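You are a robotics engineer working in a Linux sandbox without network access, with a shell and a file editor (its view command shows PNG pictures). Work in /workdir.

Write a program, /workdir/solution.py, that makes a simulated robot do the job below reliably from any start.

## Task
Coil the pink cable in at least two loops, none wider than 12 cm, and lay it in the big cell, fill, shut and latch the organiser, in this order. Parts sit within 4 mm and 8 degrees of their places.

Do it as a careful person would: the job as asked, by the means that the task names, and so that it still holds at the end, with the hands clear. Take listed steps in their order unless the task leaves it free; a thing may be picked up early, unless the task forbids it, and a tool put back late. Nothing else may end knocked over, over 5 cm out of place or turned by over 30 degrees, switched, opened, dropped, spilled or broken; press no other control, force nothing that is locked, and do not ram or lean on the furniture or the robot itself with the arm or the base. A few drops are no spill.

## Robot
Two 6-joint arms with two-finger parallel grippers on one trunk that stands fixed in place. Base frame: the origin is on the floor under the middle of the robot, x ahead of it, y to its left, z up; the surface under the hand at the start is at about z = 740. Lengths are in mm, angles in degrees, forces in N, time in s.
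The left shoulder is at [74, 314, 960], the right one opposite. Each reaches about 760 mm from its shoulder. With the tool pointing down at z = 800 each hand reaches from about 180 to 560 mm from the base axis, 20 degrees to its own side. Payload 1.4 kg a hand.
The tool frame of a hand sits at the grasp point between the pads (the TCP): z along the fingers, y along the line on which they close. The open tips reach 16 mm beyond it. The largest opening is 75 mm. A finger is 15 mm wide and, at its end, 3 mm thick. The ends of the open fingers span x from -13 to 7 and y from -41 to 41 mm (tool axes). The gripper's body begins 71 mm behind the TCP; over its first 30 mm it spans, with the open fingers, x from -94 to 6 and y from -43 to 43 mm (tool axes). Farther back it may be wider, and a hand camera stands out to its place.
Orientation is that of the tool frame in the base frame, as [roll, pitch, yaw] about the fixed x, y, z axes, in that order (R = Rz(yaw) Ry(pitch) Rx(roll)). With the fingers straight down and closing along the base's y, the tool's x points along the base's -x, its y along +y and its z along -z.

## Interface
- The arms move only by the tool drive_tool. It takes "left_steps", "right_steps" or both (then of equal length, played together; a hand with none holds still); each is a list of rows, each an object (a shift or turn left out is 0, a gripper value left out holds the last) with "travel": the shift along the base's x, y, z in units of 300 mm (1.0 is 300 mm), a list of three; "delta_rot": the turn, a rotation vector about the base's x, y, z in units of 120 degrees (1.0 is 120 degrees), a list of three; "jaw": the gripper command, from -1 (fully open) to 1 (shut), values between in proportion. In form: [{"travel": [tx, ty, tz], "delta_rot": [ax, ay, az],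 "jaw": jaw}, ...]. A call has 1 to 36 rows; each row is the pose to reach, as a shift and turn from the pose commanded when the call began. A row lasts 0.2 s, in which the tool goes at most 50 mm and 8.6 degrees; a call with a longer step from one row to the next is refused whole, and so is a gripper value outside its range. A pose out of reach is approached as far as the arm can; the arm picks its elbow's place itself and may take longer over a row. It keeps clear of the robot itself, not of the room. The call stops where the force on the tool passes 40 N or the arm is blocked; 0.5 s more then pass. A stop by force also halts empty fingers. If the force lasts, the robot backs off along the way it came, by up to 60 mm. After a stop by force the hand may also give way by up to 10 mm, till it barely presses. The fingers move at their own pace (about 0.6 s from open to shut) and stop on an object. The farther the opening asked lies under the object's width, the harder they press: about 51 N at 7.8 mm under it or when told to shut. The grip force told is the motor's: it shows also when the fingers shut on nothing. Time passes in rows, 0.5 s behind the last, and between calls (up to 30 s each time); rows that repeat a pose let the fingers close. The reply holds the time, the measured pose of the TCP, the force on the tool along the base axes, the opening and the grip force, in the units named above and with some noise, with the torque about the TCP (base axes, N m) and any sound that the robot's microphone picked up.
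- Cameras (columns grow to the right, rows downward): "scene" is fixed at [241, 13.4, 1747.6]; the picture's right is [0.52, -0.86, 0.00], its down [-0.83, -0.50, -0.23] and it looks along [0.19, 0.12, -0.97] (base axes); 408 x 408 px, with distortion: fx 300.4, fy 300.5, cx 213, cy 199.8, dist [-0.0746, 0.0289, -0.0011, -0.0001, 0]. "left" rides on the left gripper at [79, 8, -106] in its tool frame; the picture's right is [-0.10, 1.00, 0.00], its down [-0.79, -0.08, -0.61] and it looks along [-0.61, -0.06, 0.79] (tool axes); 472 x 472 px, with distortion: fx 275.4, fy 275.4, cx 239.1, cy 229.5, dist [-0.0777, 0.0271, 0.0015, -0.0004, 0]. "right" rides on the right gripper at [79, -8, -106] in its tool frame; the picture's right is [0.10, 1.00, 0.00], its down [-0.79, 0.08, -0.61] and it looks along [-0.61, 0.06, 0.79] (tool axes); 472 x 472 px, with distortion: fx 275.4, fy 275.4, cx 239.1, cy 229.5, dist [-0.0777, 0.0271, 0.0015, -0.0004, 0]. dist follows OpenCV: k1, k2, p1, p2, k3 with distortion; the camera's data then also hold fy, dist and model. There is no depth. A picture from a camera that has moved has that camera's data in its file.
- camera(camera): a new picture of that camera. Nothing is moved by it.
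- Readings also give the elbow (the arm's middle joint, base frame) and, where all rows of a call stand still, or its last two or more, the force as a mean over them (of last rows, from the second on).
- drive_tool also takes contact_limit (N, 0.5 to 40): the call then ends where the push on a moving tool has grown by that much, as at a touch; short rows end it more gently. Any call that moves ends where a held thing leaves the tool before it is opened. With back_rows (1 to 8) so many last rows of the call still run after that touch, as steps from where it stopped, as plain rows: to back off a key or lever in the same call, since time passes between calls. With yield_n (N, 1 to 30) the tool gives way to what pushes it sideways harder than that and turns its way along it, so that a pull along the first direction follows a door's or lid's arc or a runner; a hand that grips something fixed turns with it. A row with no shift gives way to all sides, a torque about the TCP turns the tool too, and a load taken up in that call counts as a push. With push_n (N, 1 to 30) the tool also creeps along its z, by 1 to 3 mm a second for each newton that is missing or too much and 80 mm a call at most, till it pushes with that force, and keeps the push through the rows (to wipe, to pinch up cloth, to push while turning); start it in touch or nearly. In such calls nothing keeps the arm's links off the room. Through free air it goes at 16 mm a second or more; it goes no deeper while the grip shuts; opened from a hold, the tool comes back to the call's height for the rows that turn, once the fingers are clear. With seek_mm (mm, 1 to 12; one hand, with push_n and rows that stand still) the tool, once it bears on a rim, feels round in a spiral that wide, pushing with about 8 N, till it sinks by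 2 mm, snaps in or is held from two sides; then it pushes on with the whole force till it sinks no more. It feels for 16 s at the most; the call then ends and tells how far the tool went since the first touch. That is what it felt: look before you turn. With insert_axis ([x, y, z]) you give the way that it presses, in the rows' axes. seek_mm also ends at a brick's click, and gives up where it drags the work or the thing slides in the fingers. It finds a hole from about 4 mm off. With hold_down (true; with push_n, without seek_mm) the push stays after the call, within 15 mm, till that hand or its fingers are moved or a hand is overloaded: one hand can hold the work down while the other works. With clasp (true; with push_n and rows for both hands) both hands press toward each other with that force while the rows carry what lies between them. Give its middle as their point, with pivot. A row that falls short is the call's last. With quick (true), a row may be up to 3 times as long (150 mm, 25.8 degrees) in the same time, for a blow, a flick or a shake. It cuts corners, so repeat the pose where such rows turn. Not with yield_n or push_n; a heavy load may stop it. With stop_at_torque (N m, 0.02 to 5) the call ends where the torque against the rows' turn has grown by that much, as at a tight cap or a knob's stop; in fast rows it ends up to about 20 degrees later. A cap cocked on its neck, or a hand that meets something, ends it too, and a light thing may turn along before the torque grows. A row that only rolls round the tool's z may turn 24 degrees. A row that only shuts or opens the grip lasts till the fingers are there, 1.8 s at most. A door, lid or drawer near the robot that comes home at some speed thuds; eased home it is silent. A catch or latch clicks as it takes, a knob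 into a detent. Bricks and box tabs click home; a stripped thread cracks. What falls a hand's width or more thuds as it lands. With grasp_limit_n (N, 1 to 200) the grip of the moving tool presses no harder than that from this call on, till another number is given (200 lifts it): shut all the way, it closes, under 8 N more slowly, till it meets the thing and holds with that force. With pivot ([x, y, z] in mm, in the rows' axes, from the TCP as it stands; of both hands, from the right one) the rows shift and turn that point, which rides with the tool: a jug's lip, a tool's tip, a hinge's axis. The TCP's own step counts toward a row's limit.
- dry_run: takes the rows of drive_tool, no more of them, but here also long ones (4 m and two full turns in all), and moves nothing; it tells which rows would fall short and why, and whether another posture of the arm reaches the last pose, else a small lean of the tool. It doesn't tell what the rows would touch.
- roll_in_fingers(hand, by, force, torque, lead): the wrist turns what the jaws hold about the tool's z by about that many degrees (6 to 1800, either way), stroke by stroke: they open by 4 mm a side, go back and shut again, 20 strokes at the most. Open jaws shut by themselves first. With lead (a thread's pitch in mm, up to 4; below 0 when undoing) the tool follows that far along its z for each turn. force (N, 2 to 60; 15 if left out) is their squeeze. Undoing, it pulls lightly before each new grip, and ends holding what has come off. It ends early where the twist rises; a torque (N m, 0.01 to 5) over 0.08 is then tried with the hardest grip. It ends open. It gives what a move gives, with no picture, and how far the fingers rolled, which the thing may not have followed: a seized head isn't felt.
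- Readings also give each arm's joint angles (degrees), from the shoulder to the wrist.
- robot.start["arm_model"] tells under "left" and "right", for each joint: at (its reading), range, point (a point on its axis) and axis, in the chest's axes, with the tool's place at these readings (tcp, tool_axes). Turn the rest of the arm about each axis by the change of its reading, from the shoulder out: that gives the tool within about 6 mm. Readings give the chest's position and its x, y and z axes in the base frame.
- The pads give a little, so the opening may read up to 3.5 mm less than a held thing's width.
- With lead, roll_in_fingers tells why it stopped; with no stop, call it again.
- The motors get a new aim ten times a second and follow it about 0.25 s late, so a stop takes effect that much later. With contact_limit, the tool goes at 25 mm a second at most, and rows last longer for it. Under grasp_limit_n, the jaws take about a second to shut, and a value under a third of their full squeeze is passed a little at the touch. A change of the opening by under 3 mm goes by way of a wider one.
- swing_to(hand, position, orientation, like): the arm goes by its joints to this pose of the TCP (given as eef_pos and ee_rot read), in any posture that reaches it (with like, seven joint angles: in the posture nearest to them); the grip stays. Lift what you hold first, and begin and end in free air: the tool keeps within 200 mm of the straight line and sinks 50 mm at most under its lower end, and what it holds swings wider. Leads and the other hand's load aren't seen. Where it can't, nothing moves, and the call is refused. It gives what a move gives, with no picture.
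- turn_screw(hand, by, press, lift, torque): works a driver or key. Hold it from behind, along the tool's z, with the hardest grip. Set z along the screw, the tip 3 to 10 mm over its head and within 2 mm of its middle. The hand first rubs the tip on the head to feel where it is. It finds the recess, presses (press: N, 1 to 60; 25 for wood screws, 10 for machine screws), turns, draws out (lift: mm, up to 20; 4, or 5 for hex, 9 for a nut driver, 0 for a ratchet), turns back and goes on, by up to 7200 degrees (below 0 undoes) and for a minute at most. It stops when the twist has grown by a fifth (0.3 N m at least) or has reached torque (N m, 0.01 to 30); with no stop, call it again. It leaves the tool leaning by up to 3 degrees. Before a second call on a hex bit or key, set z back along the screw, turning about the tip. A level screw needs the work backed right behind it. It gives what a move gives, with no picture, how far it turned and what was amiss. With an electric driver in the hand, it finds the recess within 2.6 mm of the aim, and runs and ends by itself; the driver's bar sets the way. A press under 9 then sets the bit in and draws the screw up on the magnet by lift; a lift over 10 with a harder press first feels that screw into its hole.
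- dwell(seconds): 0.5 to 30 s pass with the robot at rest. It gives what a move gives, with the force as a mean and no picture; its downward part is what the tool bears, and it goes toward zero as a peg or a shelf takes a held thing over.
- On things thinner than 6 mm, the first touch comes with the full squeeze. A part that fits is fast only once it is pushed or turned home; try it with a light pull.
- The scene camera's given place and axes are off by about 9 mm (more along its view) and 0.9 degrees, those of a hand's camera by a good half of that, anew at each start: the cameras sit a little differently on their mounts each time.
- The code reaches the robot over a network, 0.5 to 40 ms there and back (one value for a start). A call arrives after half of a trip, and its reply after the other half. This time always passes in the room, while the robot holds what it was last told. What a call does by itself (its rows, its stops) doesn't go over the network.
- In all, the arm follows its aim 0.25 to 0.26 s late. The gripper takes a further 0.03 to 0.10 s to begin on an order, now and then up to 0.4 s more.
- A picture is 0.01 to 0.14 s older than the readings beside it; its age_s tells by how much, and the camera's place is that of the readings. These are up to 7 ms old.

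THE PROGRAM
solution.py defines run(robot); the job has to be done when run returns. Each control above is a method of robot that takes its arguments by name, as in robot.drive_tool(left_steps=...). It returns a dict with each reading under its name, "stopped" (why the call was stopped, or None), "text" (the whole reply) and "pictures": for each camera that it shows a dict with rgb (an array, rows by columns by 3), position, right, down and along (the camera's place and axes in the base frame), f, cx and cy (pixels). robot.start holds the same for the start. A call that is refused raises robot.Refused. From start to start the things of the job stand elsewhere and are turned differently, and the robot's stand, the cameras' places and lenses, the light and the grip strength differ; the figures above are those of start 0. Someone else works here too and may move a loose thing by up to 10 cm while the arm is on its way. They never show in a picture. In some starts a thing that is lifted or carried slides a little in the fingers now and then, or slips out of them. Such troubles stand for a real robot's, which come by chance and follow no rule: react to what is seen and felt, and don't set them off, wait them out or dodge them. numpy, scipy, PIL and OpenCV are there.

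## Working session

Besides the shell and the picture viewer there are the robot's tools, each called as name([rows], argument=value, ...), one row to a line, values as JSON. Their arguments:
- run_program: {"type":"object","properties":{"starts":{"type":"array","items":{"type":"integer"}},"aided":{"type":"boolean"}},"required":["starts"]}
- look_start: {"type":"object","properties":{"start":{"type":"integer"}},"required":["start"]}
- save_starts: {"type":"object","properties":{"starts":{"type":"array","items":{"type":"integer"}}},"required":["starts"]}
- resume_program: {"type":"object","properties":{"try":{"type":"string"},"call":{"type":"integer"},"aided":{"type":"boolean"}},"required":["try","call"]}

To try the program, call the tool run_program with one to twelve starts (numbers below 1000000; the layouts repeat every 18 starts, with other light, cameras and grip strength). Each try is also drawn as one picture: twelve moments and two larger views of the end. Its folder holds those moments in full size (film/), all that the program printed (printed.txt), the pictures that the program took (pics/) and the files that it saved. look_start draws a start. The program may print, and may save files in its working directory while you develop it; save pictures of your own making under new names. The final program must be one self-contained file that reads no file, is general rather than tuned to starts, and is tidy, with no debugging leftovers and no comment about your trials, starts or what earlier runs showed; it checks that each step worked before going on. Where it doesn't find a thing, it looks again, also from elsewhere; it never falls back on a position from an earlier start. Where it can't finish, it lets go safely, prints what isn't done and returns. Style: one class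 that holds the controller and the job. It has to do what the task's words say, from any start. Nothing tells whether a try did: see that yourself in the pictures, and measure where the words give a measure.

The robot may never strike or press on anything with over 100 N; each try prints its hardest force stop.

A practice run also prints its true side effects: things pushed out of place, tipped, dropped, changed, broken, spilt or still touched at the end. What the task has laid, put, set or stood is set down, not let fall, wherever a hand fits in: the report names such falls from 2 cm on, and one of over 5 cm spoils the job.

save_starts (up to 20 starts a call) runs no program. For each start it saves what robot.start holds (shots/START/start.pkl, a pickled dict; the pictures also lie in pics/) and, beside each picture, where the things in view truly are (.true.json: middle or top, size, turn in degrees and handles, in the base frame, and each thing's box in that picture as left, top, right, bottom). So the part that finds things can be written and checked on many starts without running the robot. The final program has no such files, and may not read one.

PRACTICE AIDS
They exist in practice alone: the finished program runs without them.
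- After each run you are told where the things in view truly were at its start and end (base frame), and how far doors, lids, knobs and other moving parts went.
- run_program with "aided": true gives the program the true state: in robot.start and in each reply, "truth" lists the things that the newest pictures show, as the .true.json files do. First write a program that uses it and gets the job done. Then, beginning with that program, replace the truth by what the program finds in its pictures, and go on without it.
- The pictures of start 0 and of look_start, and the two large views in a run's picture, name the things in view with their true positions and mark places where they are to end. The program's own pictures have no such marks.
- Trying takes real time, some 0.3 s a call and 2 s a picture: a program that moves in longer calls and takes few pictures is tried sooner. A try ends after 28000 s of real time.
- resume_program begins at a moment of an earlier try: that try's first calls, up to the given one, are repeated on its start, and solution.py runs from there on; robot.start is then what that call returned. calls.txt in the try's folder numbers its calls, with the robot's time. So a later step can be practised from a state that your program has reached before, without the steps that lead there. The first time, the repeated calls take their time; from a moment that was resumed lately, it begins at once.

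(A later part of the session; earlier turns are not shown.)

```bash
cd /workdir; sed -n 1,420p dev/job.py
```

```text
"""Coil the pink cable, pack the cable organiser, shut it and latch it."""
from itertools import product

import cv2
import numpy as np
from scipy import ndimage as ndi
from scipy.spatial.transform import Rotation

HANDS = ('left', 'right')
SIDE = {'left': 1, 'right': -1}
OTHER = {'left': 'right', 'right': 'left'}
JOINTS = [0, 1, 3, 4, 5, 6]         # the joints that move, among the seven readings
TABLE = 740.0
RIM = 767.0                         # top of the organiser's walls
TIP = 16.0                          # the fingertips reach this far beyond the TCP
CAMERA = np.array([79.0, 0.0, -106.0])
HINGE = 66.0                        # behind the middle of the big cell
LID_OPEN = 188.4
PAD = np.array([0.0, 0.0, 13.0])    # where the fingertips pinch, in the tool frame
PLUG_PLACES = [(470, -300), (470, -150), (480, -430), (560, -250), (350, -250), (350, -420), (480, -20)]
CABLE_PLACES = [(260, -130), (260, -390), (400, -400), (400, -130), (540, -120), (540, -350)]
CABLE = 885.0
SWING = 18.0
MAP_CENTRE, MAP_HALF = np.array([400.0, -180.0]), np.array([280, 460])
OUTLINE = np.array([[90, 7, -126], [90, -7, -126], [-88, 46, -72], [-88, -46, -72], [-3, 51, -56], [-3, -51, -56],
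                    [0, 22, 5], [0, -22, 5], [-57, 27, -173], [-57, -27, -173], [-100, 0, -165]], float)
BALLS = np.array([[-3, 0, 8, 12], [-12, 0, -15, 20], [-25, 0, -42, 30], [-15, 22, -86, 25], [-15, -22, -86, 25],
                  [-70, 22, -86, 25], [-70, -22, -86, 25], [-44, 0, -135, 42], [-44, 0, -190, 45], [-95, 0, -165, 35],
                  [-44, 0, -250, 45], [85, 0, -118, 28], [40, 0, -115, 20]], float)
LEANS = np.array([lean for lean in product(range(-48, 49, 8), repeat=2) if np.hypot(*lean) < 52])
LOBES = {1: (180, [(6, -58, 300, 277), (41, -119, 263, 430), (38, -38, 213, 459), (4, -73, 135, 395), (-12, -105, 76, 503), (-7, -28, 22, 491)]),
         -1: (0, [(10, -38, 282, -250), (-95, -52, 236, -390), (-17, -40, 189, -432), (64, -47, 91, -425), (84, -52, 117, -455), (20, -28, 20, -440)])}


def turn(axis, degrees):
    """Rotation matrix about 'x', 'y', 'z' or a unit vector."""
    axis = np.eye(3)['xyz'.index(axis)] if isinstance(axis, str) else np.asarray(axis, float)
    x, y, z = axis
    cross = np.array([[0, -z, y], [z, 0, -x], [-y, x, 0]])
    angle = np.radians(degrees)
    return np.eye(3) + np.sin(angle) * cross + (1 - np.cos(angle)) * cross @ cross


def spin(vector):
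    """Rotation matrix of a rotation vector in degrees."""
    return Rotation.from_rotvec(vector, degrees=True).as_matrix()


def twist(matrix):
    """Rotation vector, in degrees, of a rotation matrix."""
    return Rotation.from_matrix(matrix).as_rotvec(degrees=True)


def facing(yaw, lean=0.0, roll=0.0):
    """Tool axes with the fingers down, the camera behind them as seen along yaw, and the tips leaning ahead."""
    return turn('z', yaw) @ turn('y', -lean) @ turn('x', roll) @ np.diag([-1.0, 1.0, -1.0])


def heading(degrees):
    return np.array([np.cos(np.radians(degrees)), np.sin(np.radians(degrees))])


def bearing(vector):
    return np.degrees(np.arctan2(vector[1], vector[0]))


def wrap(degrees):
    return (degrees + 180.0) % 360.0 - 180.0


def lid_point(along, depth, angle=LID_OPEN):
    """(back, height) of a point of the lid, `along` from the hinge and `depth` outside its rim."""
    c, s = heading(angle)
    return HINGE - along * c + depth * s, RIM + along * s + depth * c


def organiser_lines():
    """Bright lines of the open organiser as (left, back, height) from the middle of the big cell."""
    def frame(right, left, near, far):
        near, far = np.array(near, float), np.array(far, float)
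        trim = 4 * (far - near) / np.linalg.norm(far - near)
        return [((right + 4, *near), (left - 4, *near)), ((right + 4, *far), (left - 4, *far)),
                ((right, *(near + trim)), (right, *(far - trim))), ((left, *(near + trim)), (left, *(far - trim)))]
    lines = frame(-67, 133.5, (-63, RIM), (63, RIM))
    lines += [((66.9, -61, 766.2), (66.9, 61, 766.2)), ((69, 0, 766.2), (131.5, 0, 766.2))]
    lines += frame(-54.9, 121.6, (-50.6, 741.2), (50.6, 741.2))
    lines += frame(-67, 133.2, lid_point(2.2, 0.9), lid_point(127.4, 0.9))
    lines += frame(-54.9, 121.6, lid_point(12.5, 7), lid_point(116.5, 7))
    return np.array(lines, float)


LINES = organiser_lines()
RIM_LINES, BODY_LINES = 6, 10       # how many of the lines belong to the rim, and to the body


class Job:
    """The controller of the two arms and the job that they do."""

    class Failed(Exception):
        """A step could not be finished."""

    def __init__(self, robot):
        self.robot = robot
        self.reply = robot.start
        chest = np.array(robot.start['chest position'], float)
        self.arm = {}
        for hand in HANDS:
            model = robot.start['arm_model'][hand]
            axes = np.array(model['axis'], float)[JOINTS]
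            self.arm[hand] = dict(
                at=np.array(model['at'], float)[JOINTS], range=np.array(model['range'], float)[JOINTS],
                points=np.array(model['point'], float)[JOINTS] + chest,
                axes=axes / np.linalg.norm(axes, axis=1)[:, None], tcp=np.array(model['tcp'], float) + chest,
                tool=Rotation.from_matrix(np.array(model['tool_axes'], float).T).as_matrix())
        self.error = {hand: np.zeros(12) for hand in HANDS}     # joint offsets; camera shift and turn on its mount
        self.command = {hand: self.reading(hand) for hand in HANDS}
        self.target = dict(self.command)
        self.level = {hand: 0.0 for hand in HANDS}              # how much higher than reckoned the tips touch
        self.box = None                                         # x, y of the big cell and the heading of its back

    # ---------------------------------------------------------------- kinematics

    def chain(self, hand, angles):
        """Tool pose at these joint angles, with a point on each joint's axis and that axis."""
        arm = self.arm[hand]
        rot, shift, points, axes = np.eye(3), np.zeros(3), [], []
        for point, axis, change in zip(arm['points'], arm['axes'], angles - arm['at']):
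            points.append(rot @ point + shift)
            axes.append(rot @ axis)
            step = turn(axis, change)
            shift = rot @ (point - step @ point) + shift
            rot = rot @ step
        return rot @ arm['tcp'] + shift, rot @ arm['tool'], np.array(points), np.array(axes)

    def solve(self, hand, pos, rot, margin=2.0):
        """Joint readings that truly put the tool at this pose, or None."""
        arm, offset = self.arm[hand], self.error[hand][:6]
        low, high = arm['range'][:, 0] + margin, arm['range'][:, 1] - margin
        base = bearing(pos[:2] - arm['points'][0, :2]) * arm['axes'][0, 2]
        wrist = wrap(bearing(-rot[:2, 0]) - base * arm['axes'][0, 2]) * np.sign(arm['axes'][5, 2])
        angles = np.clip([base, 25, 95, 55, 90, wrist], low, high)
        for _ in range(50):
            p, r, points, axes = self.chain(hand, angles + offset)
            miss = np.r_[pos - p, np.radians(twist(rot @ r.T)) * 150]
            size = np.linalg.norm(miss)
            if size < 0.1:
                return angles
            jac = np.vstack([np.cross(axes, p - points).T, axes.T * 150])
            step = np.linalg.solve(jac.T @ jac + 25 * np.eye(6), jac.T @ miss * min(1, 100 / size))
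            angles = np.clip(angles + np.degrees(step), low, high)
        return None

    def reachable(self, hand, pos, rot, margin=4.0):
        """Whether the arm reaches this pose with the hand clear of the robot's platform and of the other hand."""
        if self.platform_gap(pos, rot) < -8 or self.hand_gap(pos, rot, *self.pose(OTHER[hand])) < 10:
            return False
        angles = self.solve(hand, np.asarray(pos, float), rot, margin)
        if angles is None:
            return False
        read = self.chain(hand, angles)[:2]
        return self.platform_gap(*read) > 4 and self.hand_gap(*read, *self.reading(OTHER[hand])) > 18

    @staticmethod
    def platform_gap(pos, rot):
        points = pos + OUTLINE @ rot.T
        return np.hypot(np.maximum(points[:, 0] - 143, 0), np.maximum(np.abs(points[:, 2] - 827) - 25, 0)).min() - 34

    @staticmethod
    def hand_gap(pos, rot, other_pos, other_rot):
        ours, theirs = pos + BALLS[:, :3] @ rot.T, other_pos + BALLS[:, :3] @ other_rot.T
        return (np.linalg.norm(ours[:, None] - theirs, axis=2) - BALLS[:, 3:] - BALLS[:, 3]).min()

    def angles(self, hand):
        return np.array(self.reply[hand + '_joint angles'], float)[JOINTS]

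    def reading(self, hand):
        return (np.array(self.reply[hand + '_eef_pos'], float),
                Rotation.from_euler('xyz', self.reply[hand + '_ee_rot'], degrees=True).as_matrix())

    def corrected(self, hand, angles, pos, rot):
        """Where something on the hand truly is that is read at this pose."""
        p0, r0, _, _ = self.chain(hand, angles)
        p1, r1, _, _ = self.chain(hand, angles + self.error[hand][:6])
        fix = r1 @ r0.T
        return p1 + fix @ (pos - p0), fix @ rot

    def pose(self, hand):
        return self.corrected(hand, self.angles(hand), *self.reading(hand))

    def opening(self, hand):
        return self.reply[hand + '_grip_width']

    # ---------------------------------------------------------------- motion

    def swivel(self, hand, angles):
        """How far the first and the last joint together turn a hand about the vertical."""
        signs = np.sign(self.arm[hand]['axes'][:, 2])
        return angles[0] * signs[0] + angles[5] * signs[5]

    def path(self, hand, start, pos, rot, step, angle):
        """Rows needed, course and end of the straight way from a commanded (place, axes, joints) to a true pose."""
        angles = self.solve(hand, pos, rot, 0.5)
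        if angles is None:
            raise self.Failed(f'the {hand} hand cannot reach {np.round(pos)}')
        (p0, r0, before), (p1, r1, _, _) = start, self.chain(hand, angles)
        total = r1 @ r0.T
        yaw = bearing([total[0, 0] + total[1, 1], total[1, 0] - total[0, 1]])
        wanted = self.swivel(hand, angles) - self.swivel(hand, before)
        yaw = wanted + wrap(yaw - wanted)       # the way round that the wrist's range allows
        tilt = twist(turn('z', -yaw) @ total)
        swing = np.hypot(abs(yaw) + abs(tilt[2]), np.linalg.norm(tilt[:2]))
        return (int(np.ceil(max(np.linalg.norm(p1 - p0) / step, swing / angle, 1))),
                lambda share: (p0 + (p1 - p0) * share, turn('z', yaw * share) @ spin(tilt * share) @ r0), (p1, r1, angles))

    def drive(self, *goals, step=45.0, angle=8.3, jaw=None, hold=0, **options):
        """Take the hands in straight lines through true poses {hand: (position, axes[, opening])}; False if short."""
        last = {hand: (*self.command[hand], self.angles(hand)) for hand in goals[0]}
        poses = []
        for goal in goals:
            paths = {hand: self.path(hand, last[hand], np.array(aim[0], float), aim[1], step, angle)
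                     for hand, aim in goal.items()}
            count = max(path[0] for path in paths.values())
            poses += [{hand: (*path[1]((k + 1) / count), (*goal[hand], jaw)[2]) for hand, path in paths.items()}
                      for k in range(count)]
            last = {hand: path[2] for hand, path in paths.items()}
        self.target.update({hand: (np.array(aim[0], float), aim[1]) for hand, aim in goals[-1].items()})
        poses += poses[-1:] * hold
        for part in np.array_split(np.array(poses), (len(poses) + 21) // 22):
            rows = {}
            for hand in last:
                p0, r0 = self.command[hand]
                rows[hand + '_steps'] = [
                    dict(travel=list((p - p0) / 300), delta_rot=list(twist(r @ r0.T) / 120),
                         **({} if width is None else {'jaw': float(np.clip(1 - width / 37.5, -1, 1))}))
                    for p, r, width in (pose[hand] for pose in part)]
                self.command[hand] = part[-1][hand][:2]
            self.reply = self.robot.drive_tool(**rows, **options)
            behind = max(np.linalg.norm(self.reading(hand)[0] - self.command[hand][0]) for hand in last)
            if self.reply['stopped'] or 'out of reach' in self.reply['text'] or behind > 45:
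                self.note('short:', round(behind), [l for l in self.reply['text'].split('\n') if not l.startswith(('left_', 'right_', 'chest', 't:'))])
                for hand in last:
                    self.command[hand], self.target[hand] = self.reading(hand), self.pose(hand)
                return False
        return True

    def move(self, hand, pos=None, rot=None, **options):
        pos = self.target[hand][0] if pos is None else pos
        rot = self.target[hand][1] if rot is None else rot
        return self.drive({hand: (pos, rot)}, **options)

    def grip(self, hand, width, hold=0, **options):
        """Open to this width; 0 shuts the fingers with their full squeeze."""
        return self.move(hand, jaw=width, hold=hold, **options)

    def park(self, hand):
        """Take a hand up and out to its own side."""
        pos, rot = self.pose(hand)
        if pos[2] < 880:
            self.rise(hand, 890)
        self.move(hand, [280, 440 * SIDE[hand], 950], facing(10 * SIDE[hand]))

    def rise(self, hand, height):
        """Go straight up, as near to this height as the arm reaches."""
        pos, rot = self.target[hand]
        for z in np.arange(height, pos[2], -15.0):
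            if self.solve(hand, np.r_[pos[:2], z], rot) is not None:
                return self.move(hand, np.r_[pos[:2], z])
        return False

    def tip(self, hand):
        pos, rot = self.pose(hand)
        return pos + rot @ PAD

    def tilted(self, hand, point, yaw, tilt):
        """Tool axes for this yaw with the fingers pointing outward from the arm's first axis by tilt."""
        return turn(np.r_[heading(self.radial(hand, point) - 90), 0], tilt) @ facing(yaw)

    def resting(self, hand, point, rot, width, surface):
        """Place of the TCP with the pads round a point and the lowest corner of the fingers on a surface."""
        low = TIP * -rot[2, 2] + 6 * abs(rot[2, 0]) + width / 2 * abs(rot[2, 1])
        return np.r_[np.asarray(point)[:2] - (rot @ PAD)[:2], surface + low + self.level[hand]]

    def stance(self, hand, point, yaw, surface=TABLE, clear=60.0):
        """The most upright tool axes, near this yaw, that reach a point and keep the wrist off what stands behind."""
        for lean, aside in sorted(product((0, 10, 20, 30, 38, 46), (0, -12, 12, -24, 24, -36, 36)),
                                  key=lambda option: option[0] + 1.5 * abs(option[1])):
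            outward = np.sign(np.cos(np.radians(yaw + aside - self.radial(hand, point))))
            rot = facing(yaw + aside, lean * outward)
            pos = self.resting(hand, point, rot, 0, surface)
            front = (pos + np.array([[-130, 0, -130], [-94, 43, -71], [-94, -43, -71], CAMERA]) @ rot.T)[:, 0].max()
            if front < max(570, point[0] + 45) and all(self.reachable(hand, pos + [0, 0, up], rot) for up in (-8, clear)):
                return rot
        return None

    def pinch(self, hand, point, rot, width, surface=TABLE):
        """Set the open fingertips lightly on the surface round a point and shut them; gives the opening."""
        pos = self.resting(hand, point, rot, width, surface)
        self.move(hand, pos + [0, 0, 45], rot, jaw=width)
        self.move(hand, pos + [0, 0, 9], step=20)
        lag = np.clip(self.pose(hand)[0] - self.target[hand][0], -8, 8)
        for deeper in (4, 8, 12):
            self.move(hand, pos - lag - [0, 0, deeper], step=5, hold=1)
            above = self.pose(hand)[0][2] - pos[2]
            if above + deeper > 2.0:
                break
        self.note('pinch', hand, np.round(point), width, 'lag', lag, 'err', self.pose(hand)[0] - pos, deeper, self.reply[hand + '_ft_force'])
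        self.level[hand] += np.clip(above, -4, 1)
        self.move(hand, pos - lag + [0, 0, min(above, 1) - 2], jaw=0, hold=3)
        return self.opening(hand)

    def note(self, *words):
        print(round(self.reply['t'], 1), *words, file=open('log.txt', 'a'))

    # ---------------------------------------------------------------- pictures

    def picture(self, hand):
        """A picture of a hand's camera with the joint readings that go with it."""
        self.reply = {**self.reply, **self.robot.camera(camera=hand)}
        shot = self.reply['pictures'][hand]
        rgb = np.asarray(shot['rgb'], np.float32)
        return dict(hand=hand, rgb=rgb, angles=self.angles(hand), tool=self.reading(hand),
                    focal=np.array([shot['f'], shot['fy']]), middle=np.array([shot['cx'], shot['cy']]),
                    dist=np.array(shot['dist'], float), pos=np.array(shot['position'], float),
                    rot=np.array([shot['right'], shot['down'], shot['along']], float).T,
                    pink=3 * (rgb @ np.float32([1, -1.5, 0.5])) / (rgb.sum(2) + 30),
                    bright=np.log(cv2.GaussianBlur(0.6 * rgb[..., 2] + 0.4 * rgb[..., 1], (0, 0), 0.7) + 25))

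    def camera(self, view):
        """True place and axes of the camera that took a view."""
        hand, error = view['hand'], self.error[view['hand']]
        pos, rot = self.corrected(hand, view['angles'], view['pos'], view['rot'])
        tool = self.chain(hand, view['angles'] + error[:6])[1]
        return pos + tool @ error[6:9], spin(tool @ error[9:]) @ rot

    def project(self, view, points, camera=None):
        """Pixels of points in the base frame; those out of sight land outside the picture."""
        pos, rot = camera or self.camera(view)
        local = (np.asarray(points, float) - pos) @ rot
        x, y = (local[..., k] / np.maximum(local[..., 2], 1e-3) for k in (0, 1))
        r2 = np.minimum(x * x + y * y, 3.0)
        k1, k2, p1, p2, k3 = view['dist']
        radial = 1 + r2 * (k1 + r2 * (k2 + r2 * k3))
        bent = np.stack([x * radial + 2 * p1 * x * y + p2 * (r2 + 2 * x * x),
                         y * radial + 2 * p2 * x * y + p1 * (r2 + 2 * y * y)], -1)
        return np.where((r2 < 3.0)[..., None], bent * view['focal'] + view['middle'], -99.0)

    def overhead(self, view, layer, centre, half, height, yaw=0.0, cell=1.0, fill=0.0):
        """A layer of a view on a level plane: rows run along yaw, columns to the left of it."""
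        rows, cols = (np.arange(-(n // cell), n // cell + 1) * cell for n in np.broadcast_to(half, 2))
        flat = centre[:2] + rows[:, None, None] * heading(yaw) + cols[None, :, None] * heading(yaw + 90)
        pixels = self.project(view, np.dstack([flat, height(flat) if callable(height) else np.full(flat.shape[:2], height)])).astype(np.float32)
        return cv2.remap(layer, pixels[..., 0], pixels[..., 1], cv2.INTER_LINEAR, borderValue=fill)

    def aim(self, hand, point, yaw=0.0, lean=0.0, roll=0.0, height=920.0):
        """A reachable pose, leaning more if need be, whose camera has the point in the clear part of its picture."""
        for extra in (0, 10, 20, 30, 40):
            rot = facing(yaw, lean + extra, roll)
            eye, ray = rot @ CAMERA, rot @ np.array([-0.28, 0.0, 0.96])
            pos = np.r_[point[:2] - eye[:2] + ray[:2] * (height + eye[2] - TABLE) / ray[2], height]
            if (pos + rot @ [-130, 0, -130])[0] < 570 and self.reachable(hand, pos, rot):
                return pos, rot
        return None

    def look(self, hand, point, **how):
        """A picture of a place on the table, or None if the hand cannot take it that way."""
        goal = self.aim(hand, np.asarray(point, float), **how)
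        if goal is None or not self.move(hand, *goal, jaw=75, hold=1):
            return None
        return self.picture(hand)

    def radial(self, hand, point):
        """Heading from the arm's first axis to a point."""
        return bearing(np.asarray(point)[:2] - self.arm[hand]['points'][0, :2])

    # ---------------------------------------------------------------- the organiser and the calibration

    def placed(self, points, box=None):
        """Base-frame place of (left, back, height) points of the organiser."""
        box = self.box if box is None else box
        points = np.asarray(points, float)
        flat = box[:2] + points[..., :1] * heading(box[2] + 90) + points[..., 1:2] * heading(box[2])
        return np.concatenate([flat, points[..., 2:] + sum(box[3:])], -1)

    def spot_box(self, view, centre=(330, 20), radius=190, yaws=np.arange(-50, 51, 2.0), lifts=(0,)):
        """Score and pose (x, y, heading, seeming lift) of the best match of the organiser's rim in a view."""
        centre, best, half = np.array(centre, float), (0.0, None), radius + 150
        for yaw, lift in product(yaws, lifts):
            top = self.overhead(view, view['bright'], centre, half, RIM + lift, yaw, 2.0, np.nan)
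            ridges = []
            for axis in (0, 1):
                ridge = np.nan_to_num(top - np.maximum(np.roll(top, 2, axis), np.roll(top, -2, axis)))
                ridge = ndi.uniform_filter1d(np.clip(ridge, -0.03, 0.08), 7, 1 - axis)
                ridges.append(ndi.maximum_filter1d(ridge, 3, axis).clip(0))
            score = 0
            for (a, b), weight in zip(LINES[:RIM_LINES, :, 1::-1], (1, 1, 1, 1, 2, 2)):
                axis, length = int(a[0] != b[0]), int(np.linalg.norm(b - a) / 2)
                line = ndi.uniform_filter1d(ridges[axis], length, 1 - axis) * length * weight
                score = score + np.roll(line, -np.round((a + b) / 4).astype(int), (0, 1))
            score = score[75:-75, 75:-75]
            if score.max() > best[0]:
                back, left = (np.array(np.unravel_index(score.argmax(), score.shape)) - radius // 2) * 2.0
                best = score.max(), np.r_[centre + back * heading(yaw) + left * heading(yaw + 90), yaw, lift]
        return best

    def edges(self, view, box, lines, reach):
        """Points on the organiser's lines, each with the nearest bright ridge in the view and the normal there."""
        counts = (np.linalg.norm(lines[:, 1] - lines[:, 0], axis=1) / 4).astype(int)
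        points = np.vstack([np.linspace(a, b, n) for (a, b), n in zip(lines, counts)])
        ahead = points + np.repeat((lines[:, 1] - lines[:, 0]) / counts[:, None], counts, 0)
        pixels = self.project(view, self.placed(points, box))
        along = self.project(view, self.placed(ahead, box)) - pixels
        along /= np.linalg.norm(along, axis=1)[:, None] + 1e-9
        normal = np.c_[-along[:, 1], along[:, 0]]
        offsets = np.arange(-reach - 3, reach + 3.1, 0.5)
        across = pixels[:, None] + offsets[:, None] * normal[:, None]
        profile = np.mean([ndi.map_coordinates(view['bright'], (across + k * along[:, None]).T[::-1], order=1,
                                               cval=np.nan).T for k in (-2, 0, 2)], 0)
        flanks = profile[:, :-12], profile[:, 12:]
        ridge = np.nan_to_num(profile[:, 6:-6] - 0.6 * np.maximum(*flanks) - 0.4 * np.minimum(*flanks))
        offsets = offsets[6:-6]
```

```bash
cd /workdir; sed -n 420,912p dev/job.py
```

```text
        offsets = offsets[6:-6]
        peak = (ridge * np.exp(-0.5 * (offsets / reach) ** 2)).argmax(1)
        inner = np.clip(peak, 1, len(offsets) - 2)
        before, top, after = (ridge[np.arange(len(ridge)), inner + k] for k in (-1, 0, 1))
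        offset = offsets[inner] + np.clip(0.25 * (before - after) / np.minimum(before - 2 * top + after, -1e-6), -.5, .5)
        good = (top > 0.04) & (peak == inner)
        return points[good], (pixels + offset[:, None] * normal)[good], normal[good]

    def edge_terms(self, view, box, found):
        """Distances of found edges from the model's, and their slopes for the arm's errors and the box's pose."""
        points, pixels, normal = found
        hand, (pos, rot) = view['hand'], self.camera(view)
        world = self.placed(points, box)
        now = self.project(view, world, (pos, rot))
        slope = np.stack([((self.project(view, world + 0.1 * e, (pos, rot)) - now) * normal).sum(1) / 0.1
                          for e in np.eye(3)], 1)
        _, tool, pivots, axes = self.chain(hand, view['angles'] + self.error[hand][:6])

        def about(pivot, axis):
            return np.radians((np.cross(axis, world - pivot) * slope).sum(1))
        arm = np.c_[np.transpose([-about(p, a) for p, a in zip(pivots, axes)]), -slope @ tool,
                    np.transpose([-about(pos, a) for a in tool.T])]
        return ((pixels - now) * normal).sum(1), arm, np.c_[slope[:, :2], about(np.r_[box[:2], 0], [0, 0, 1])]

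    def fingertips(self, views):
        """Pixels of the two open fingertips, which stand dark in all the views of one hand."""
        grey = np.percentile([view['rgb'].mean(2) / np.median(view['rgb'][:200]) for view in views], 75, 0)
        found = []
        for x, y in np.round(self.tip_pixels(views[0])).astype(int):
            patch = ndi.gaussian_filter(grey[y - 40:y + 60, x - 45:x + 45], 0.7)
            level = 0.55 * np.percentile(patch[-25:], 25) + 0.45 * np.percentile(patch[:25], 15)
            labels = ndi.label(ndi.binary_opening(patch < level, np.ones((2, 2))))[0]
            rows, cols = np.nonzero(labels == np.bincount(labels[-1], minlength=2)[1:].argmax() + 1)
            found.append([cols[rows < rows.min() + 3].mean() + x - 45, rows.min() + y - 40.5])
        return np.array(found)

    def tip_pixels(self, view):
        """Where the open fingertips should show in a view."""
        pos, rot = self.corrected(view['hand'], view['angles'], *view['tool'])
        return self.project(view, pos + np.array([[6, -39, 15.5], [6, 39, 15.5]]) @ rot.T)

    def tip_terms(self, view, found):
        """Distances of the found fingertips from the model's, and their slopes for the camera's mount."""
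        error, now, slopes = self.error[view['hand']], self.tip_pixels(view), []
        for k in range(6, 12):
            error[k] += 0.01
            slopes.append((self.tip_pixels(view) - now).ravel() / 0.01)
            error[k] -= 0.01
        return (found - now).ravel(), np.transpose(slopes)

    def calibrate(self, views):
        """Fit both arms' joint offsets and camera mounts, and the organiser's pose, to its lines in the views."""
        self.box = np.median([view['box'][:3] for view in views], 0)
        prior = np.r_[np.tile([2.0] * 5 + [3.0] + [3.5] * 3 + [0.5] * 3, 2), 100, 100, 100] ** -2.0
        own = [[view for view in views if view['hand'] == hand] for hand in HANDS]
        tips = [self.fingertips(some) for some in own]
        for first, (count, reach) in enumerate(((RIM_LINES, 6), (RIM_LINES, 8), (RIM_LINES, 5), (None, 5), (None, 3.5),
                                                (None, 2.5), (None, 2.5))):
            found = [self.edges(view, self.box if first else view['box'], LINES[:count], reach) for view in views]
            for scale in (4, 1, 0.4) if first else (100, 10, 3, 1):
                normal = np.diag(prior)
                pull = -prior * np.r_[self.error['left'], self.error['right'], 0, 0, 0]
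                for view, edges in zip(views, found):
                    miss, arm, box = self.edge_terms(view, self.box, edges)
                    jac = np.zeros((len(miss), 27))
                    jac[:, 12 * HANDS.index(view['hand']):][:, :12], jac[:, 24:] = arm, box
                    weighted = jac.T * 0.25 / (1 + (miss / (scale * reach / 2)) ** 2)
                    normal, pull = normal + weighted @ jac, pull + weighted @ miss
                    view['fit'] = int((np.abs(miss) < 1).sum())
                for k, (some, seen) in enumerate(zip(own, tips)):
                    (miss, jac), mount = self.tip_terms(some[0], seen), slice(12 * k + 6, 12 * k + 12)
                    if abs(miss[1] - miss[3]) < 5 and abs(miss[0] - miss[2]) < 18:
                        normal[mount, mount] += 10 * jac.T @ jac
                        pull[mount] += 10 * jac.T @ miss
                step = np.linalg.solve(normal, pull)
                self.error = {hand: self.error[hand] + step[12 * k:12 * k + 12] for k, hand in enumerate(HANDS)}
                self.box = self.box + step[24:]

    def register(self, views, box):
        """Match the organiser in each view and calibrate; again from the result while some views do not fit."""
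        for attempt in range(3):
            for view in views:
                view['score'], view['box'] = self.spot_box(view, box[:2], 60, box[2] + np.arange(-14, 15, 2.0),
                                                           np.arange(-32, 33, 8.0))
            good = [view for view in views if view['score'] > 14]
            if any(sum(view['hand'] == hand for view in good) < 3 for hand in HANDS):
                raise self.Failed('the organiser was not found')
            self.calibrate(good)
            box = self.box
            if min(view['fit'] for view in good) > 200:
                break

    def survey(self):
        """Find the organiser and calibrate both arms on it."""
        for hand in sorted(HANDS, key=lambda h: -SIDE[h] * self.pose(h)[0][1]):
            self.park(hand)
        views, box = [], None
        for hand in HANDS:
            side = SIDE[hand]
            for point in ((340, 70), (340, -60), (340, 200), (450, 50)) if box is None else ():
                view = self.look(hand, point, lean=10, height=960)
                score, found = self.spot_box(view) if view else (0, None)
                if score > 20:
                    box = found
                    break
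            if box is None:
                self.park(hand)
                continue
            middle = self.placed([30, 25, TABLE], box)
            for swing, lean, roll, height in ((70, 0, 0, 930), (45, 20, 0, 940), (20, 0, 18, 890), (0, 0, 0, 870),
                                              (-10, 25, 0, 900), (-45, 0, -12, 910), (-70, 0, 0, 930)):
                view = self.look(hand, middle, yaw=self.radial(hand, middle) + side * swing, lean=lean,
                                 roll=side * roll, height=height)
                if view:
                    views.append(view)
            self.park(hand)
        self.register(views, box)
        self.target = {hand: self.pose(hand) for hand in HANDS}
        self.note('box', self.box, [(round(view['score']), view.get('fit')) for view in views], *self.error.values())
        return views

    # ---------------------------------------------------------------- the pink cable

    def pink_map(self, view, centre, half, height=TABLE + 3):
        """How pink the table is round a place, one cell a millimetre; not a number where the view misses it."""
        return self.overhead(view, view['pink'], np.asarray(centre, float), half, height, fill=np.nan)

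    def plugs(self, view, centre, half):
        """The pink plugs in a view, widest first, as (middle of the body, heading that it points to, width)."""
        top = self.pink_map(view, centre, half, TABLE + 5)
        mask = np.nan_to_num(top) > max(0.3, 0.55 * np.percentile(top[top > 0.3], 90) if np.any(top > 0.3) else 1)
        depth = ndi.distance_transform_edt(mask)
        labels, count = ndi.label(ndi.gaussian_filter(depth, 1.0) > 3.7)
        cells, found = np.argwhere(mask), []
        for label in range(1, count + 1):
            core = np.argwhere(labels == label)
            middle = np.average(core, 0, depth[labels == label] ** 2)
            offsets = cells - middle
            reach = np.linalg.norm(offsets, axis=1)
            neck = offsets[(reach > 15) & (reach < 21)]
            width = 2 * depth[labels == label].max() - 1
            unseen = np.isnan(top[tuple(slice(max(int(c) - 18, 0), int(c) + 19) for c in middle)]).any()
            if len(neck) > 3 and not unseen and np.linalg.norm(neck.mean(0)) > 13 and width < 24:
                found.append((np.asarray(centre)[:2] + middle - half, bearing(-neck.mean(0)), width))
        return sorted(found, key=lambda plug: -plug[2])

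    def find_plug(self, hand, places, wanted):
        """Look at one place after another till a plug is seen that passes a test."""
        for place in places:
            view = self.look(hand, place, yaw=0.6 * self.radial(hand, place), lean=10, height=950)
            for plug in self.plugs(view, place, 220) if view else ():
                if wanted(plug):
                    return plug
        return None

    def take_plug(self, hand, plug, flip=0.0, surface=TABLE):
        """Grip a plug by its body, after a closer look; gives the heading of the plug relative to the hand."""
        point, pointing, width = plug
        rot = self.stance(hand, point, pointing + flip, surface)
        if rot is None:
            return False
        view = self.look(hand, point, yaw=bearing(-rot[:2, 0]), height=870)
        near = [seen for seen in (self.plugs(view, point, 130) if view else []) if abs(seen[2] - width) < 3.5]
        self.note('plug', hand, plug, near)
        if not near:
            return False
        point, pointing, _ = min(near, key=lambda seen: np.linalg.norm(seen[0] - point))
        rot = self.stance(hand, point, pointing + flip, surface)
        if rot is None:
            return False
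        if surface > TABLE:
            self.move(hand, self.resting(hand, point, rot, 40, RIM + 40), rot)
        held = 8 < self.pinch(hand, point, rot, 40, surface) < 18
        self.note('held', self.opening(hand))
        if not held:
            self.grip(hand, 40)
        self.move(hand, self.target[hand][0] + [0, 0, 60])
        return held and self.opening(hand) > 4

    def cable_map(self, places):
        """Pink map of the right half of the table from several views, and the plugs that they show."""
        top, plugs = 0.0, []
        for place in places:
            view = self.look('right', place, yaw=0.6 * self.radial('right', place), lean=5, height=950)
            if view:
                top = np.fmax(top, self.pink_map(view, MAP_CENTRE, MAP_HALF, self.draped))
                plugs += [plug + (np.linalg.norm(plug[0] - place),) for plug in self.plugs(view, place, 200)]
        kept = []
        for plug in sorted(plugs, key=lambda plug: plug[3]):
            if all(np.linalg.norm(plug[0] - other[0]) > 18 for other in kept):
                kept.append(plug[:3])
        return top, sorted(kept, key=lambda plug: -plug[2])

    @staticmethod
    def trace(top, cell, course, length):
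        """Cells, 4 mm apart, of the pinkest smooth line that leaves a cell of a map, and how pink each is."""
        score = ndi.gaussian_filter(np.clip(np.nan_to_num(top), 0, 0.7), 1.0)
        swings = np.arange(-21, 22, 3.5)
        cells, courses, totals, steps = np.array([cell], float), np.array([course], float), np.zeros(1), []
        for _ in range(int(length / 4)):
            courses = (courses[:, None] + swings).ravel()
            cells = np.repeat(cells, len(swings), 0) + 4 * heading(courses).T
            pink = ndi.map_coordinates(score, cells.T, order=1)
            totals = (totals[:, None] - 0.0005 * swings ** 2).ravel() + pink
            order = np.argsort(-totals)
            bins = np.round(np.c_[cells / 3, courses / 12][order]).astype(int) @ [1 << 24, 1 << 12, 1]
            keep = order[np.sort(np.unique(bins, return_index=True)[1])[:300]]
            cells, courses, totals = cells[keep], courses[keep], totals[keep]
            steps.append((cells, pink[keep], keep // len(swings)))
        best, line = 0, []
        for cells, pink, parents in steps[::-1]:
            line.append([*cells[best], pink[best]])
            best = parents[best]
        return np.array(line)[::-1, :2], np.array(line)[::-1, 2]

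    def cable(self):
        """The cable as it lies, as points 4 mm apart from the wide plug on, or None."""
        top, plugs = self.cable_map(CABLE_PLACES + [self.box[:2] + [20, 0]])
        origin = MAP_CENTRE - MAP_HALF
        for point, pointing, width in plugs:
            cells, pink = self.trace(top, point - 12 * heading(pointing) - origin, pointing + 180, CABLE)
            lost = np.sum((pink < 0.25) & (cells[:, 0] + origin[0] > 205))
            self.note('cable', np.round(point), round(pointing), round(width), lost)
            self.plot(top, cells)
            if lost < 15:
                return (cells + origin)[::1 if width > 14 else -1]
        return None

    def local(self, points):
        """How far places lie behind and to the left of the middle of the big cell."""
        return tuple((np.asarray(points)[..., :2] - self.box[:2]) @ heading(self.box[2] + k) for k in (0, 90))

    def off_box(self, points):
        """How far places lie outside the open organiser, seen from above."""
        back, left = self.local(points)
        return np.hypot(np.maximum(np.abs(back - 68) - 138, 0), np.maximum(np.abs(left - 33.5) - 102, 0))

    def in_cell(self, points):
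        """How far places lie inside the walls of the big cell."""
        back, left = self.local(points)
        return np.minimum(61 - np.abs(back), 65 - np.abs(left))

    def draped(self, points):
        """The likely height of cable that lies over these places."""
        return np.interp(self.off_box(points), (10, 110), (RIM + 3, TABLE + 3))

    def clears_box(self, pos, rot, width):
        """Whether the fingers, open this wide, keep off the organiser."""
        edge = np.vstack([np.linspace([x0, side * (width / 2 + 3), TIP], [x1, side * 43, -71], 12)
                          for x0, x1 in ((-13, -94), (7, 7)) for side in (-1, 1)])
        points = pos + edge @ rot.T
        return np.all((self.off_box(points) > 8) | (self.in_cell(points) > 5) | (points[:, 2] > RIM + 8))

    def strand_grip(self, hand, line, indices, leans, yaws):
        """The first of these points of the cable that a hand can pinch cleanly, with the yaw, lean and roll for it."""
        for k in indices:
            others = np.delete(line, slice(max(k - 9, 0), k + 10), 0)
            if np.linalg.norm(others - line[k], axis=1).min() < 24:
                continue
            surface = RIM - 8 if self.in_cell(line[k]) > 0 else TABLE
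            for (lean, roll), flip in product(leans, (180, 0)):
                yaw = wrap(bearing(line[k + 3] - line[k - 3]) + flip)
                rot = facing(yaw, lean, roll)
                pos = self.resting(hand, line[k], rot, 26, surface)
                if yaws[0] < yaw < yaws[1] and (flip or hand == 'right') and self.clears_box(pos, rot, 26) and all(
                        self.reachable(hand, pos + [0, 0, up], rot, 6) for up in (-8, 50)):
                    return k, yaw, lean, roll
        return None

    def locate_strand(self, hand, point, course):
        """Place in space and heading of the strand near a point, from a view on either side of it, or None."""
        views = [self.look(hand, point, yaw=course, roll=roll, height=880) for roll in (-16, 16)]
        if None in views:
            return None
        best = (0.0,)
        for height, swing in product(np.arange(TABLE + 3, 815, 2.5), np.arange(-20, 21, 4.0)):
            first, second = (self.overhead(view, view['pink'], point, (14, 22), height, course + swing).clip(0, 0.8)
                             for view in views)
            match = ndi.uniform_filter1d(np.minimum(first, second).mean(0), 3) - 0.003 * np.abs(np.arange(-22, 23))
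            if match.max() > best[0]:
                best = match.max(), np.r_[point + (match.argmax() - 22) * heading(course + swing + 90), height], course + swing
        self.note('strand', point, round(course), best)
        return best[1:] if best[0] > 0.3 else None

    def pinch_strand(self, hand, point, yaw, lean, roll):
        """Pinch the bare cable, on the table or where it spans the big cell; False if it is not found there."""
        rot = facing(yaw, lean, roll)
        if self.in_cell(point) < 0:
            self.approach(hand, self.resting(hand, point, rot, 26, TABLE), rot)
            self.pinch(hand, point, rot, 26)
            return True
        found = self.locate_strand(hand, point, yaw)
        if found is None:
            return False
        pos = self.resting(hand, found[0], rot, 26, max(found[0][2] - 8, TABLE + 3))
        self.approach(hand, pos, rot, jaw=26)
        self.move(hand, pos + [0, 0, 25], rot, step=25)
        lag = np.clip(self.pose(hand)[0] - self.target[hand][0], -8, 8)
        self.move(hand, pos - lag, step=15, hold=1)
        self.note('air pinch', self.pose(hand)[0] - pos)
        self.move(hand, jaw=0, hold=3)
        return True

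    def approach(self, hand, pos, rot, **options):
        """Go to a place above a pose, clear of all that lies on the table."""
        for up in (100, 80, 65, 50):
            if self.reachable(hand, pos + [0, 0, up], rot, 1):
                break
        return self.move(hand, pos + [0, 0, up], rot, **options)

    def take_middle(self):
        """Get the middle of the cable into the left fingers, after the right has laid it across the big cell."""
        for attempt in range(6):
            line = self.cable()
            if line is None:
                continue
            middle = len(line) // 2
            self.park('right')
            outward = middle + np.array(sorted(range(-8, 9), key=abs))
            grip = self.strand_grip('left', line, outward, [(-12, 0), (0, 0), (-12, -8), (0, -8)], (-55, 62))
            if grip:
                k, *angles = grip
                self.note('middle', k - middle, line[k], np.round(angles))
                if self.pinch_strand('left', line[k], *angles):
                    return angles[1]
                self.park('left')
            else:
                self.fetch(line)
        return None

    def fetch(self, line):
        """Swing the cable about its plugs with the right hand, so that its middle comes to lie across the big cell."""
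        middle = len(line) // 2
        swing = np.clip(wrap(190 - bearing(line[middle + 8] - line[middle - 8])), -120, 45)
        outward = middle + np.array(sorted(range(-55, 20), key=lambda k: abs(k) * (1 + (k > 0))))
        grip = self.strand_grip('right', line, outward, [(0, 0), (15, 0), (-15, 0), (30, 0), (-30, 0)],
                                (-65 - 0.7 * swing, 160 - swing))
        if grip is None:
            return self.note('no fetch grip')
        k, yaw, lean, _ = grip
        spot = self.box[:2] + [0, 12] + turn('z', swing)[:2, :2] @ (line[k] - line[middle])
        self.note('fetch', line[middle], k - middle, line[k], round(yaw), lean, spot, round(swing))
        if self.pinch_strand('right', line[k], yaw, lean, 0):
            self.sweep('right', [(*line[k], 810, yaw), (*(spot + [10, 15]), 880, yaw + swing),
                                 (*spot, self.draped(spot) + 5, yaw + swing)], lean)
            self.grip('right', 26)
            self.rise('right', 860)

    def sweep(self, hand, waypoints, pitch=0.0, wish=(0.0, 0.0), **options):
        """Carry the fingertips through (x, y, z, yaw), leaning as needed and turning as far as the wrist goes."""
        waypoints = np.array(waypoints, float)
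        dense = [waypoints[0]]
        for a, b in zip(waypoints, waypoints[1:]):
            count = int(max(np.linalg.norm((b - a)[:3]) / 80, abs(b[3] - a[3]) / 24)) + 1
            dense += list(np.linspace(a, b, count + 1)[1:])
        goals, lean, leans = [], np.array(wish, float), []
        for *point, yaw in dense[::-1]:
            radial = self.radial(hand, point)
            for room in (116, 110, 102, 90):
                turned = np.clip(yaw, radial - room, radial + room)
                found = self.posture(hand, np.array(point), turned, pitch, 0.7 * lean + 0.3 * np.array(wish))
                if found:
                    *goal, lean = found
                    goals.append({hand: goal})
                    leans.append((round(turned), *lean))
                    break
            else:
                leans.append((round(yaw), 'none'))
        self.note('sweep', [l for l in leans[::-1] if l[1] == 'none' or np.hypot(*l[1:]) > 28], leans[-1], leans[0])
        self.yaw = leans[0][0]
        return bool(goals) and self.drive(*goals[::-1], **options)

    def posture(self, hand, point, yaw, pitch, wish):
        """The pose with the fingertips at a point whose lean is nearest to a wished one, with that lean."""
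        for lean in LEANS[np.argsort(np.linalg.norm(LEANS - wish, axis=1))][:60]:
            rot = spin([-lean[1], lean[0], 0]) @ facing(yaw, pitch)
            if self.reachable(hand, point - rot @ PAD, rot):
                return point - rot @ PAD, rot, lean
        return None

    def settle(self, hand):
        """Make up for the joints' give, so that the hand truly stands where it was sent."""
        pos, rot = self.target[hand]
        self.move(hand, pos + np.clip(pos - self.pose(hand)[0], -12, 12), step=20)

    def anchor(self, pitch, yaw, height=34.0):
        """Hold the middle of the cable over the left side of the big cell, with the hand leaning out of the way."""
        point = np.r_[self.box[:2] + 52 * heading(yaw + 90), TABLE + height]
        for roll, more in sorted(product((42, 34, 26), (0, -8, -16, 8)), key=lambda option: abs(option[1]) - option[0]):
            rot = turn(np.r_[heading(yaw), 0], -roll) @ facing(yaw, pitch + more)
            if self.reachable('left', point - rot @ PAD, rot):
                self.note('anchor', roll, more, pitch)
                return point - rot @ PAD, rot
        raise self.Failed('the left hand cannot hold the cable over the big cell')

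    def grip_plug(self, plug, sense):
        """Grip a plug with the right hand turned as far back as it goes; gives the hand's yaw and lean."""
        for close in (False, True):
            point, pointing, width = plug
            radial = self.radial('right', point)
            yaw = radial - sense * 138 + sense * ((sense * (pointing - radial) + 138) % 180)
            for yaw, lean in product((np.clip(yaw, radial - 112, radial + 112), yaw + 180 * sense), (0, 12, -12, 24, -24, 36)):
                pos = self.resting('right', point, facing(yaw, lean), 36, TABLE)
                front = (pos + np.array([[-130, 0, -130], CAMERA]) @ facing(yaw, lean).T)[:, 0].max()
                if abs(yaw - radial) < 114 and front < max(570, point[0] + 45) and all(
                        self.reachable('right', pos + [0, 0, up], facing(yaw, lean)) for up in (-8, 50)):
                    break
            else:
                return None
            if not close:
                view = self.look('right', point, yaw=0.6 * radial, height=880)
                if view: self.show(view, np.array(point), 120)
                near = [seen for seen in (self.plugs(view, point, 110) if view else []) if abs(seen[2] - width) < 3.5]
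                plug = min(near or [plug], key=lambda seen: np.linalg.norm(seen[0] - point))
        self.approach('right', self.resting('right', point, facing(yaw, lean), 36, TABLE), facing(yaw, lean))
        held = 8 < self.pinch('right', point, facing(yaw, lean), 36) < 18
        self.note('grip', np.round(point), round(pointing), 'yaw', round(yaw), lean, self.opening('right'))
        if not held:
            self.grip('right', 36)
            self.rise('right', 850)
            return None
        return yaw, lean, pointing + wrap(2 * (yaw - pointing)) / 2

    def let_go(self, hand):
        self.grip(hand, self.opening(hand) + 12, hold=1)
        pos, rot = self.target[hand]
        self.move(hand, pos - 70 * rot[:, 2] if rot[2, 2] < -0.8 else pos + [0, 0, 70], step=25)

    def lobe(self, sense, pointing, places):
        """Turn one plug round, stroke by stroke, and lay its half of the cable in the big cell as a loop."""
        course, path = LOBES[sense]
        course, path = course + SWING, np.array(path, float)
        path[:, :2] = path[:, :2] @ turn('z', SWING)[:2, :2].T
        goal = course + path[-1][3]
        for stroke in range(5):
            plug = self.find_plug('right', places, lambda plug: (plug[2] > 14) == (sense < 0))
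            grip = plug and self.grip_plug(plug, sense)
            if not grip:
                continue
            yaw, lean, seen = grip
            pointing += wrap(seen - pointing + sense * 60) - sense * 60
            start = (*self.tip('right')[:2], 800, yaw)
            limit = self.radial('right', self.box) + sense * 114
            self.note('stroke', sense, 'pointing', round(pointing), 'can', round(pointing + limit - yaw), 'goal', goal)
            if sense * (pointing + limit - yaw - goal) > -45:
                way = [(*(self.box[:2] + w[:2]), TABLE + w[2], yaw + sense * max(0, sense * (course + w[3] - pointing)))
                       for w in np.array(path)]
                self.sweep('right', [start] + way, lean, (0, -15))
                self.let_go('right')
                return True
            spot = np.array([max(self.box[0] + 30, 330), self.box[1] - 160])
            limit = self.radial('right', spot) + sense * 116
            self.sweep('right', [start, (*(spot + [20, -20]), 830, (yaw + limit) / 2), (*spot, 790, limit), (*spot, TABLE + 6, limit)], lean)
            pointing += self.yaw - yaw
            self.note('turned to', round(pointing))
            self.let_go('right')
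            places = [spot, spot + [60, -100], spot + [-50, -100]] + places
        return False

    def plot(self, top, cells):
        im = cv2.cvtColor(np.uint8(np.clip(np.nan_to_num(top, nan=.3), 0, 1) * 255), cv2.COLOR_GRAY2BGR)
        for k, c in enumerate(cells[::4]): cv2.circle(im, (int(c[1]), int(c[0])), 9 if k == len(cells) // 8 else 2, (0, 0, 255), -1)
        im = np.vstack([im, np.zeros((im.shape[1] - im.shape[0], im.shape[1], 3), np.uint8)])
        self.tile(im[::-1, ::-1].copy())

    def snap(self, tag='', half=260):
        shot = self.robot.camera(camera='scene')['pictures']['scene']
        view = dict(focal=np.array([shot['f'], shot['fy']]), middle=np.array([shot['cx'], shot['cy']]), dist=np.array(shot['dist'], float))
        cam = np.array(shot['position'], float), np.array([shot['right'], shot['down'], shot['along']], float).T
        g = np.linspace(half, -half, 240); P = np.dstack([*np.meshgrid(self.box[0] + g, self.box[1] - 90 + g, indexing='ij'), np.full((240, 240), 750)])
        px = self.project(view, P, cam).astype(np.float32); im = cv2.remap(np.asarray(shot['rgb'], np.float32), px[..., 0], px[..., 1], cv2.INTER_CUBIC)
        im = np.uint8(np.clip(im[..., ::-1] * 110 / im.mean(), 0, 255)).copy(); cv2.putText(im, tag, (3, 14), 0, .5, (0, 255, 255), 1); self.tile(im)

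    def spy(self, tag):
        truth = self.robot.camera(camera='scene').get('truth')
        self.note('spy', tag, [(t['name'][:12], t.get('centre'), t.get('yaw')) for t in truth or [] if 'guest cable org' in t['name']][:1])

    def raw(self, hand, box=(90, 390)):
        v = self.picture(hand); a, b = box; im = cv2.resize(np.uint8(np.clip(v['rgb'][a - 40:b - 40, a:b, ::-1] * 1.4, 0, 255)), (240, 240), interpolation=cv2.INTER_AREA)
        self.tile(im)

    def tile(self, im):
        self.tiles = getattr(self, 'tiles', []) + [cv2.resize(im, (240, 240), interpolation=cv2.INTER_AREA)]
        tiles = self.tiles + [np.zeros_like(self.tiles[0])] * (-len(self.tiles) % 8)
        cv2.imwrite('tiles.png', np.vstack([np.hstack(tiles[k:k + 8]) for k in range(0, len(tiles), 8)]))

    def show(self, view, centre, half, strand=(), cell=None, yaw=0, width=0, height=TABLE + 3):
        im = np.uint8(np.clip(self.overhead(view, view['rgb'][..., ::-1].copy(), centre, half, height) * 1.3, 0, 255))
        for p in strand[::2]: cv2.circle(im, (int(p[1]), int(p[0])), 0, (255, 255, 0), -1)
        for sg in (-1, 1) if cell is not None else ():
            a, b = (cell + sg * (width + 3) / 2 * heading(yaw + 90) + k * heading(yaw) for k in (-6, 6))
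            cv2.line(im, (int(a[1]), int(a[0])), (int(b[1]), int(b[0])), (0, 255, 0), 2)
        self.tile(im[::-1, ::-1].copy())
```

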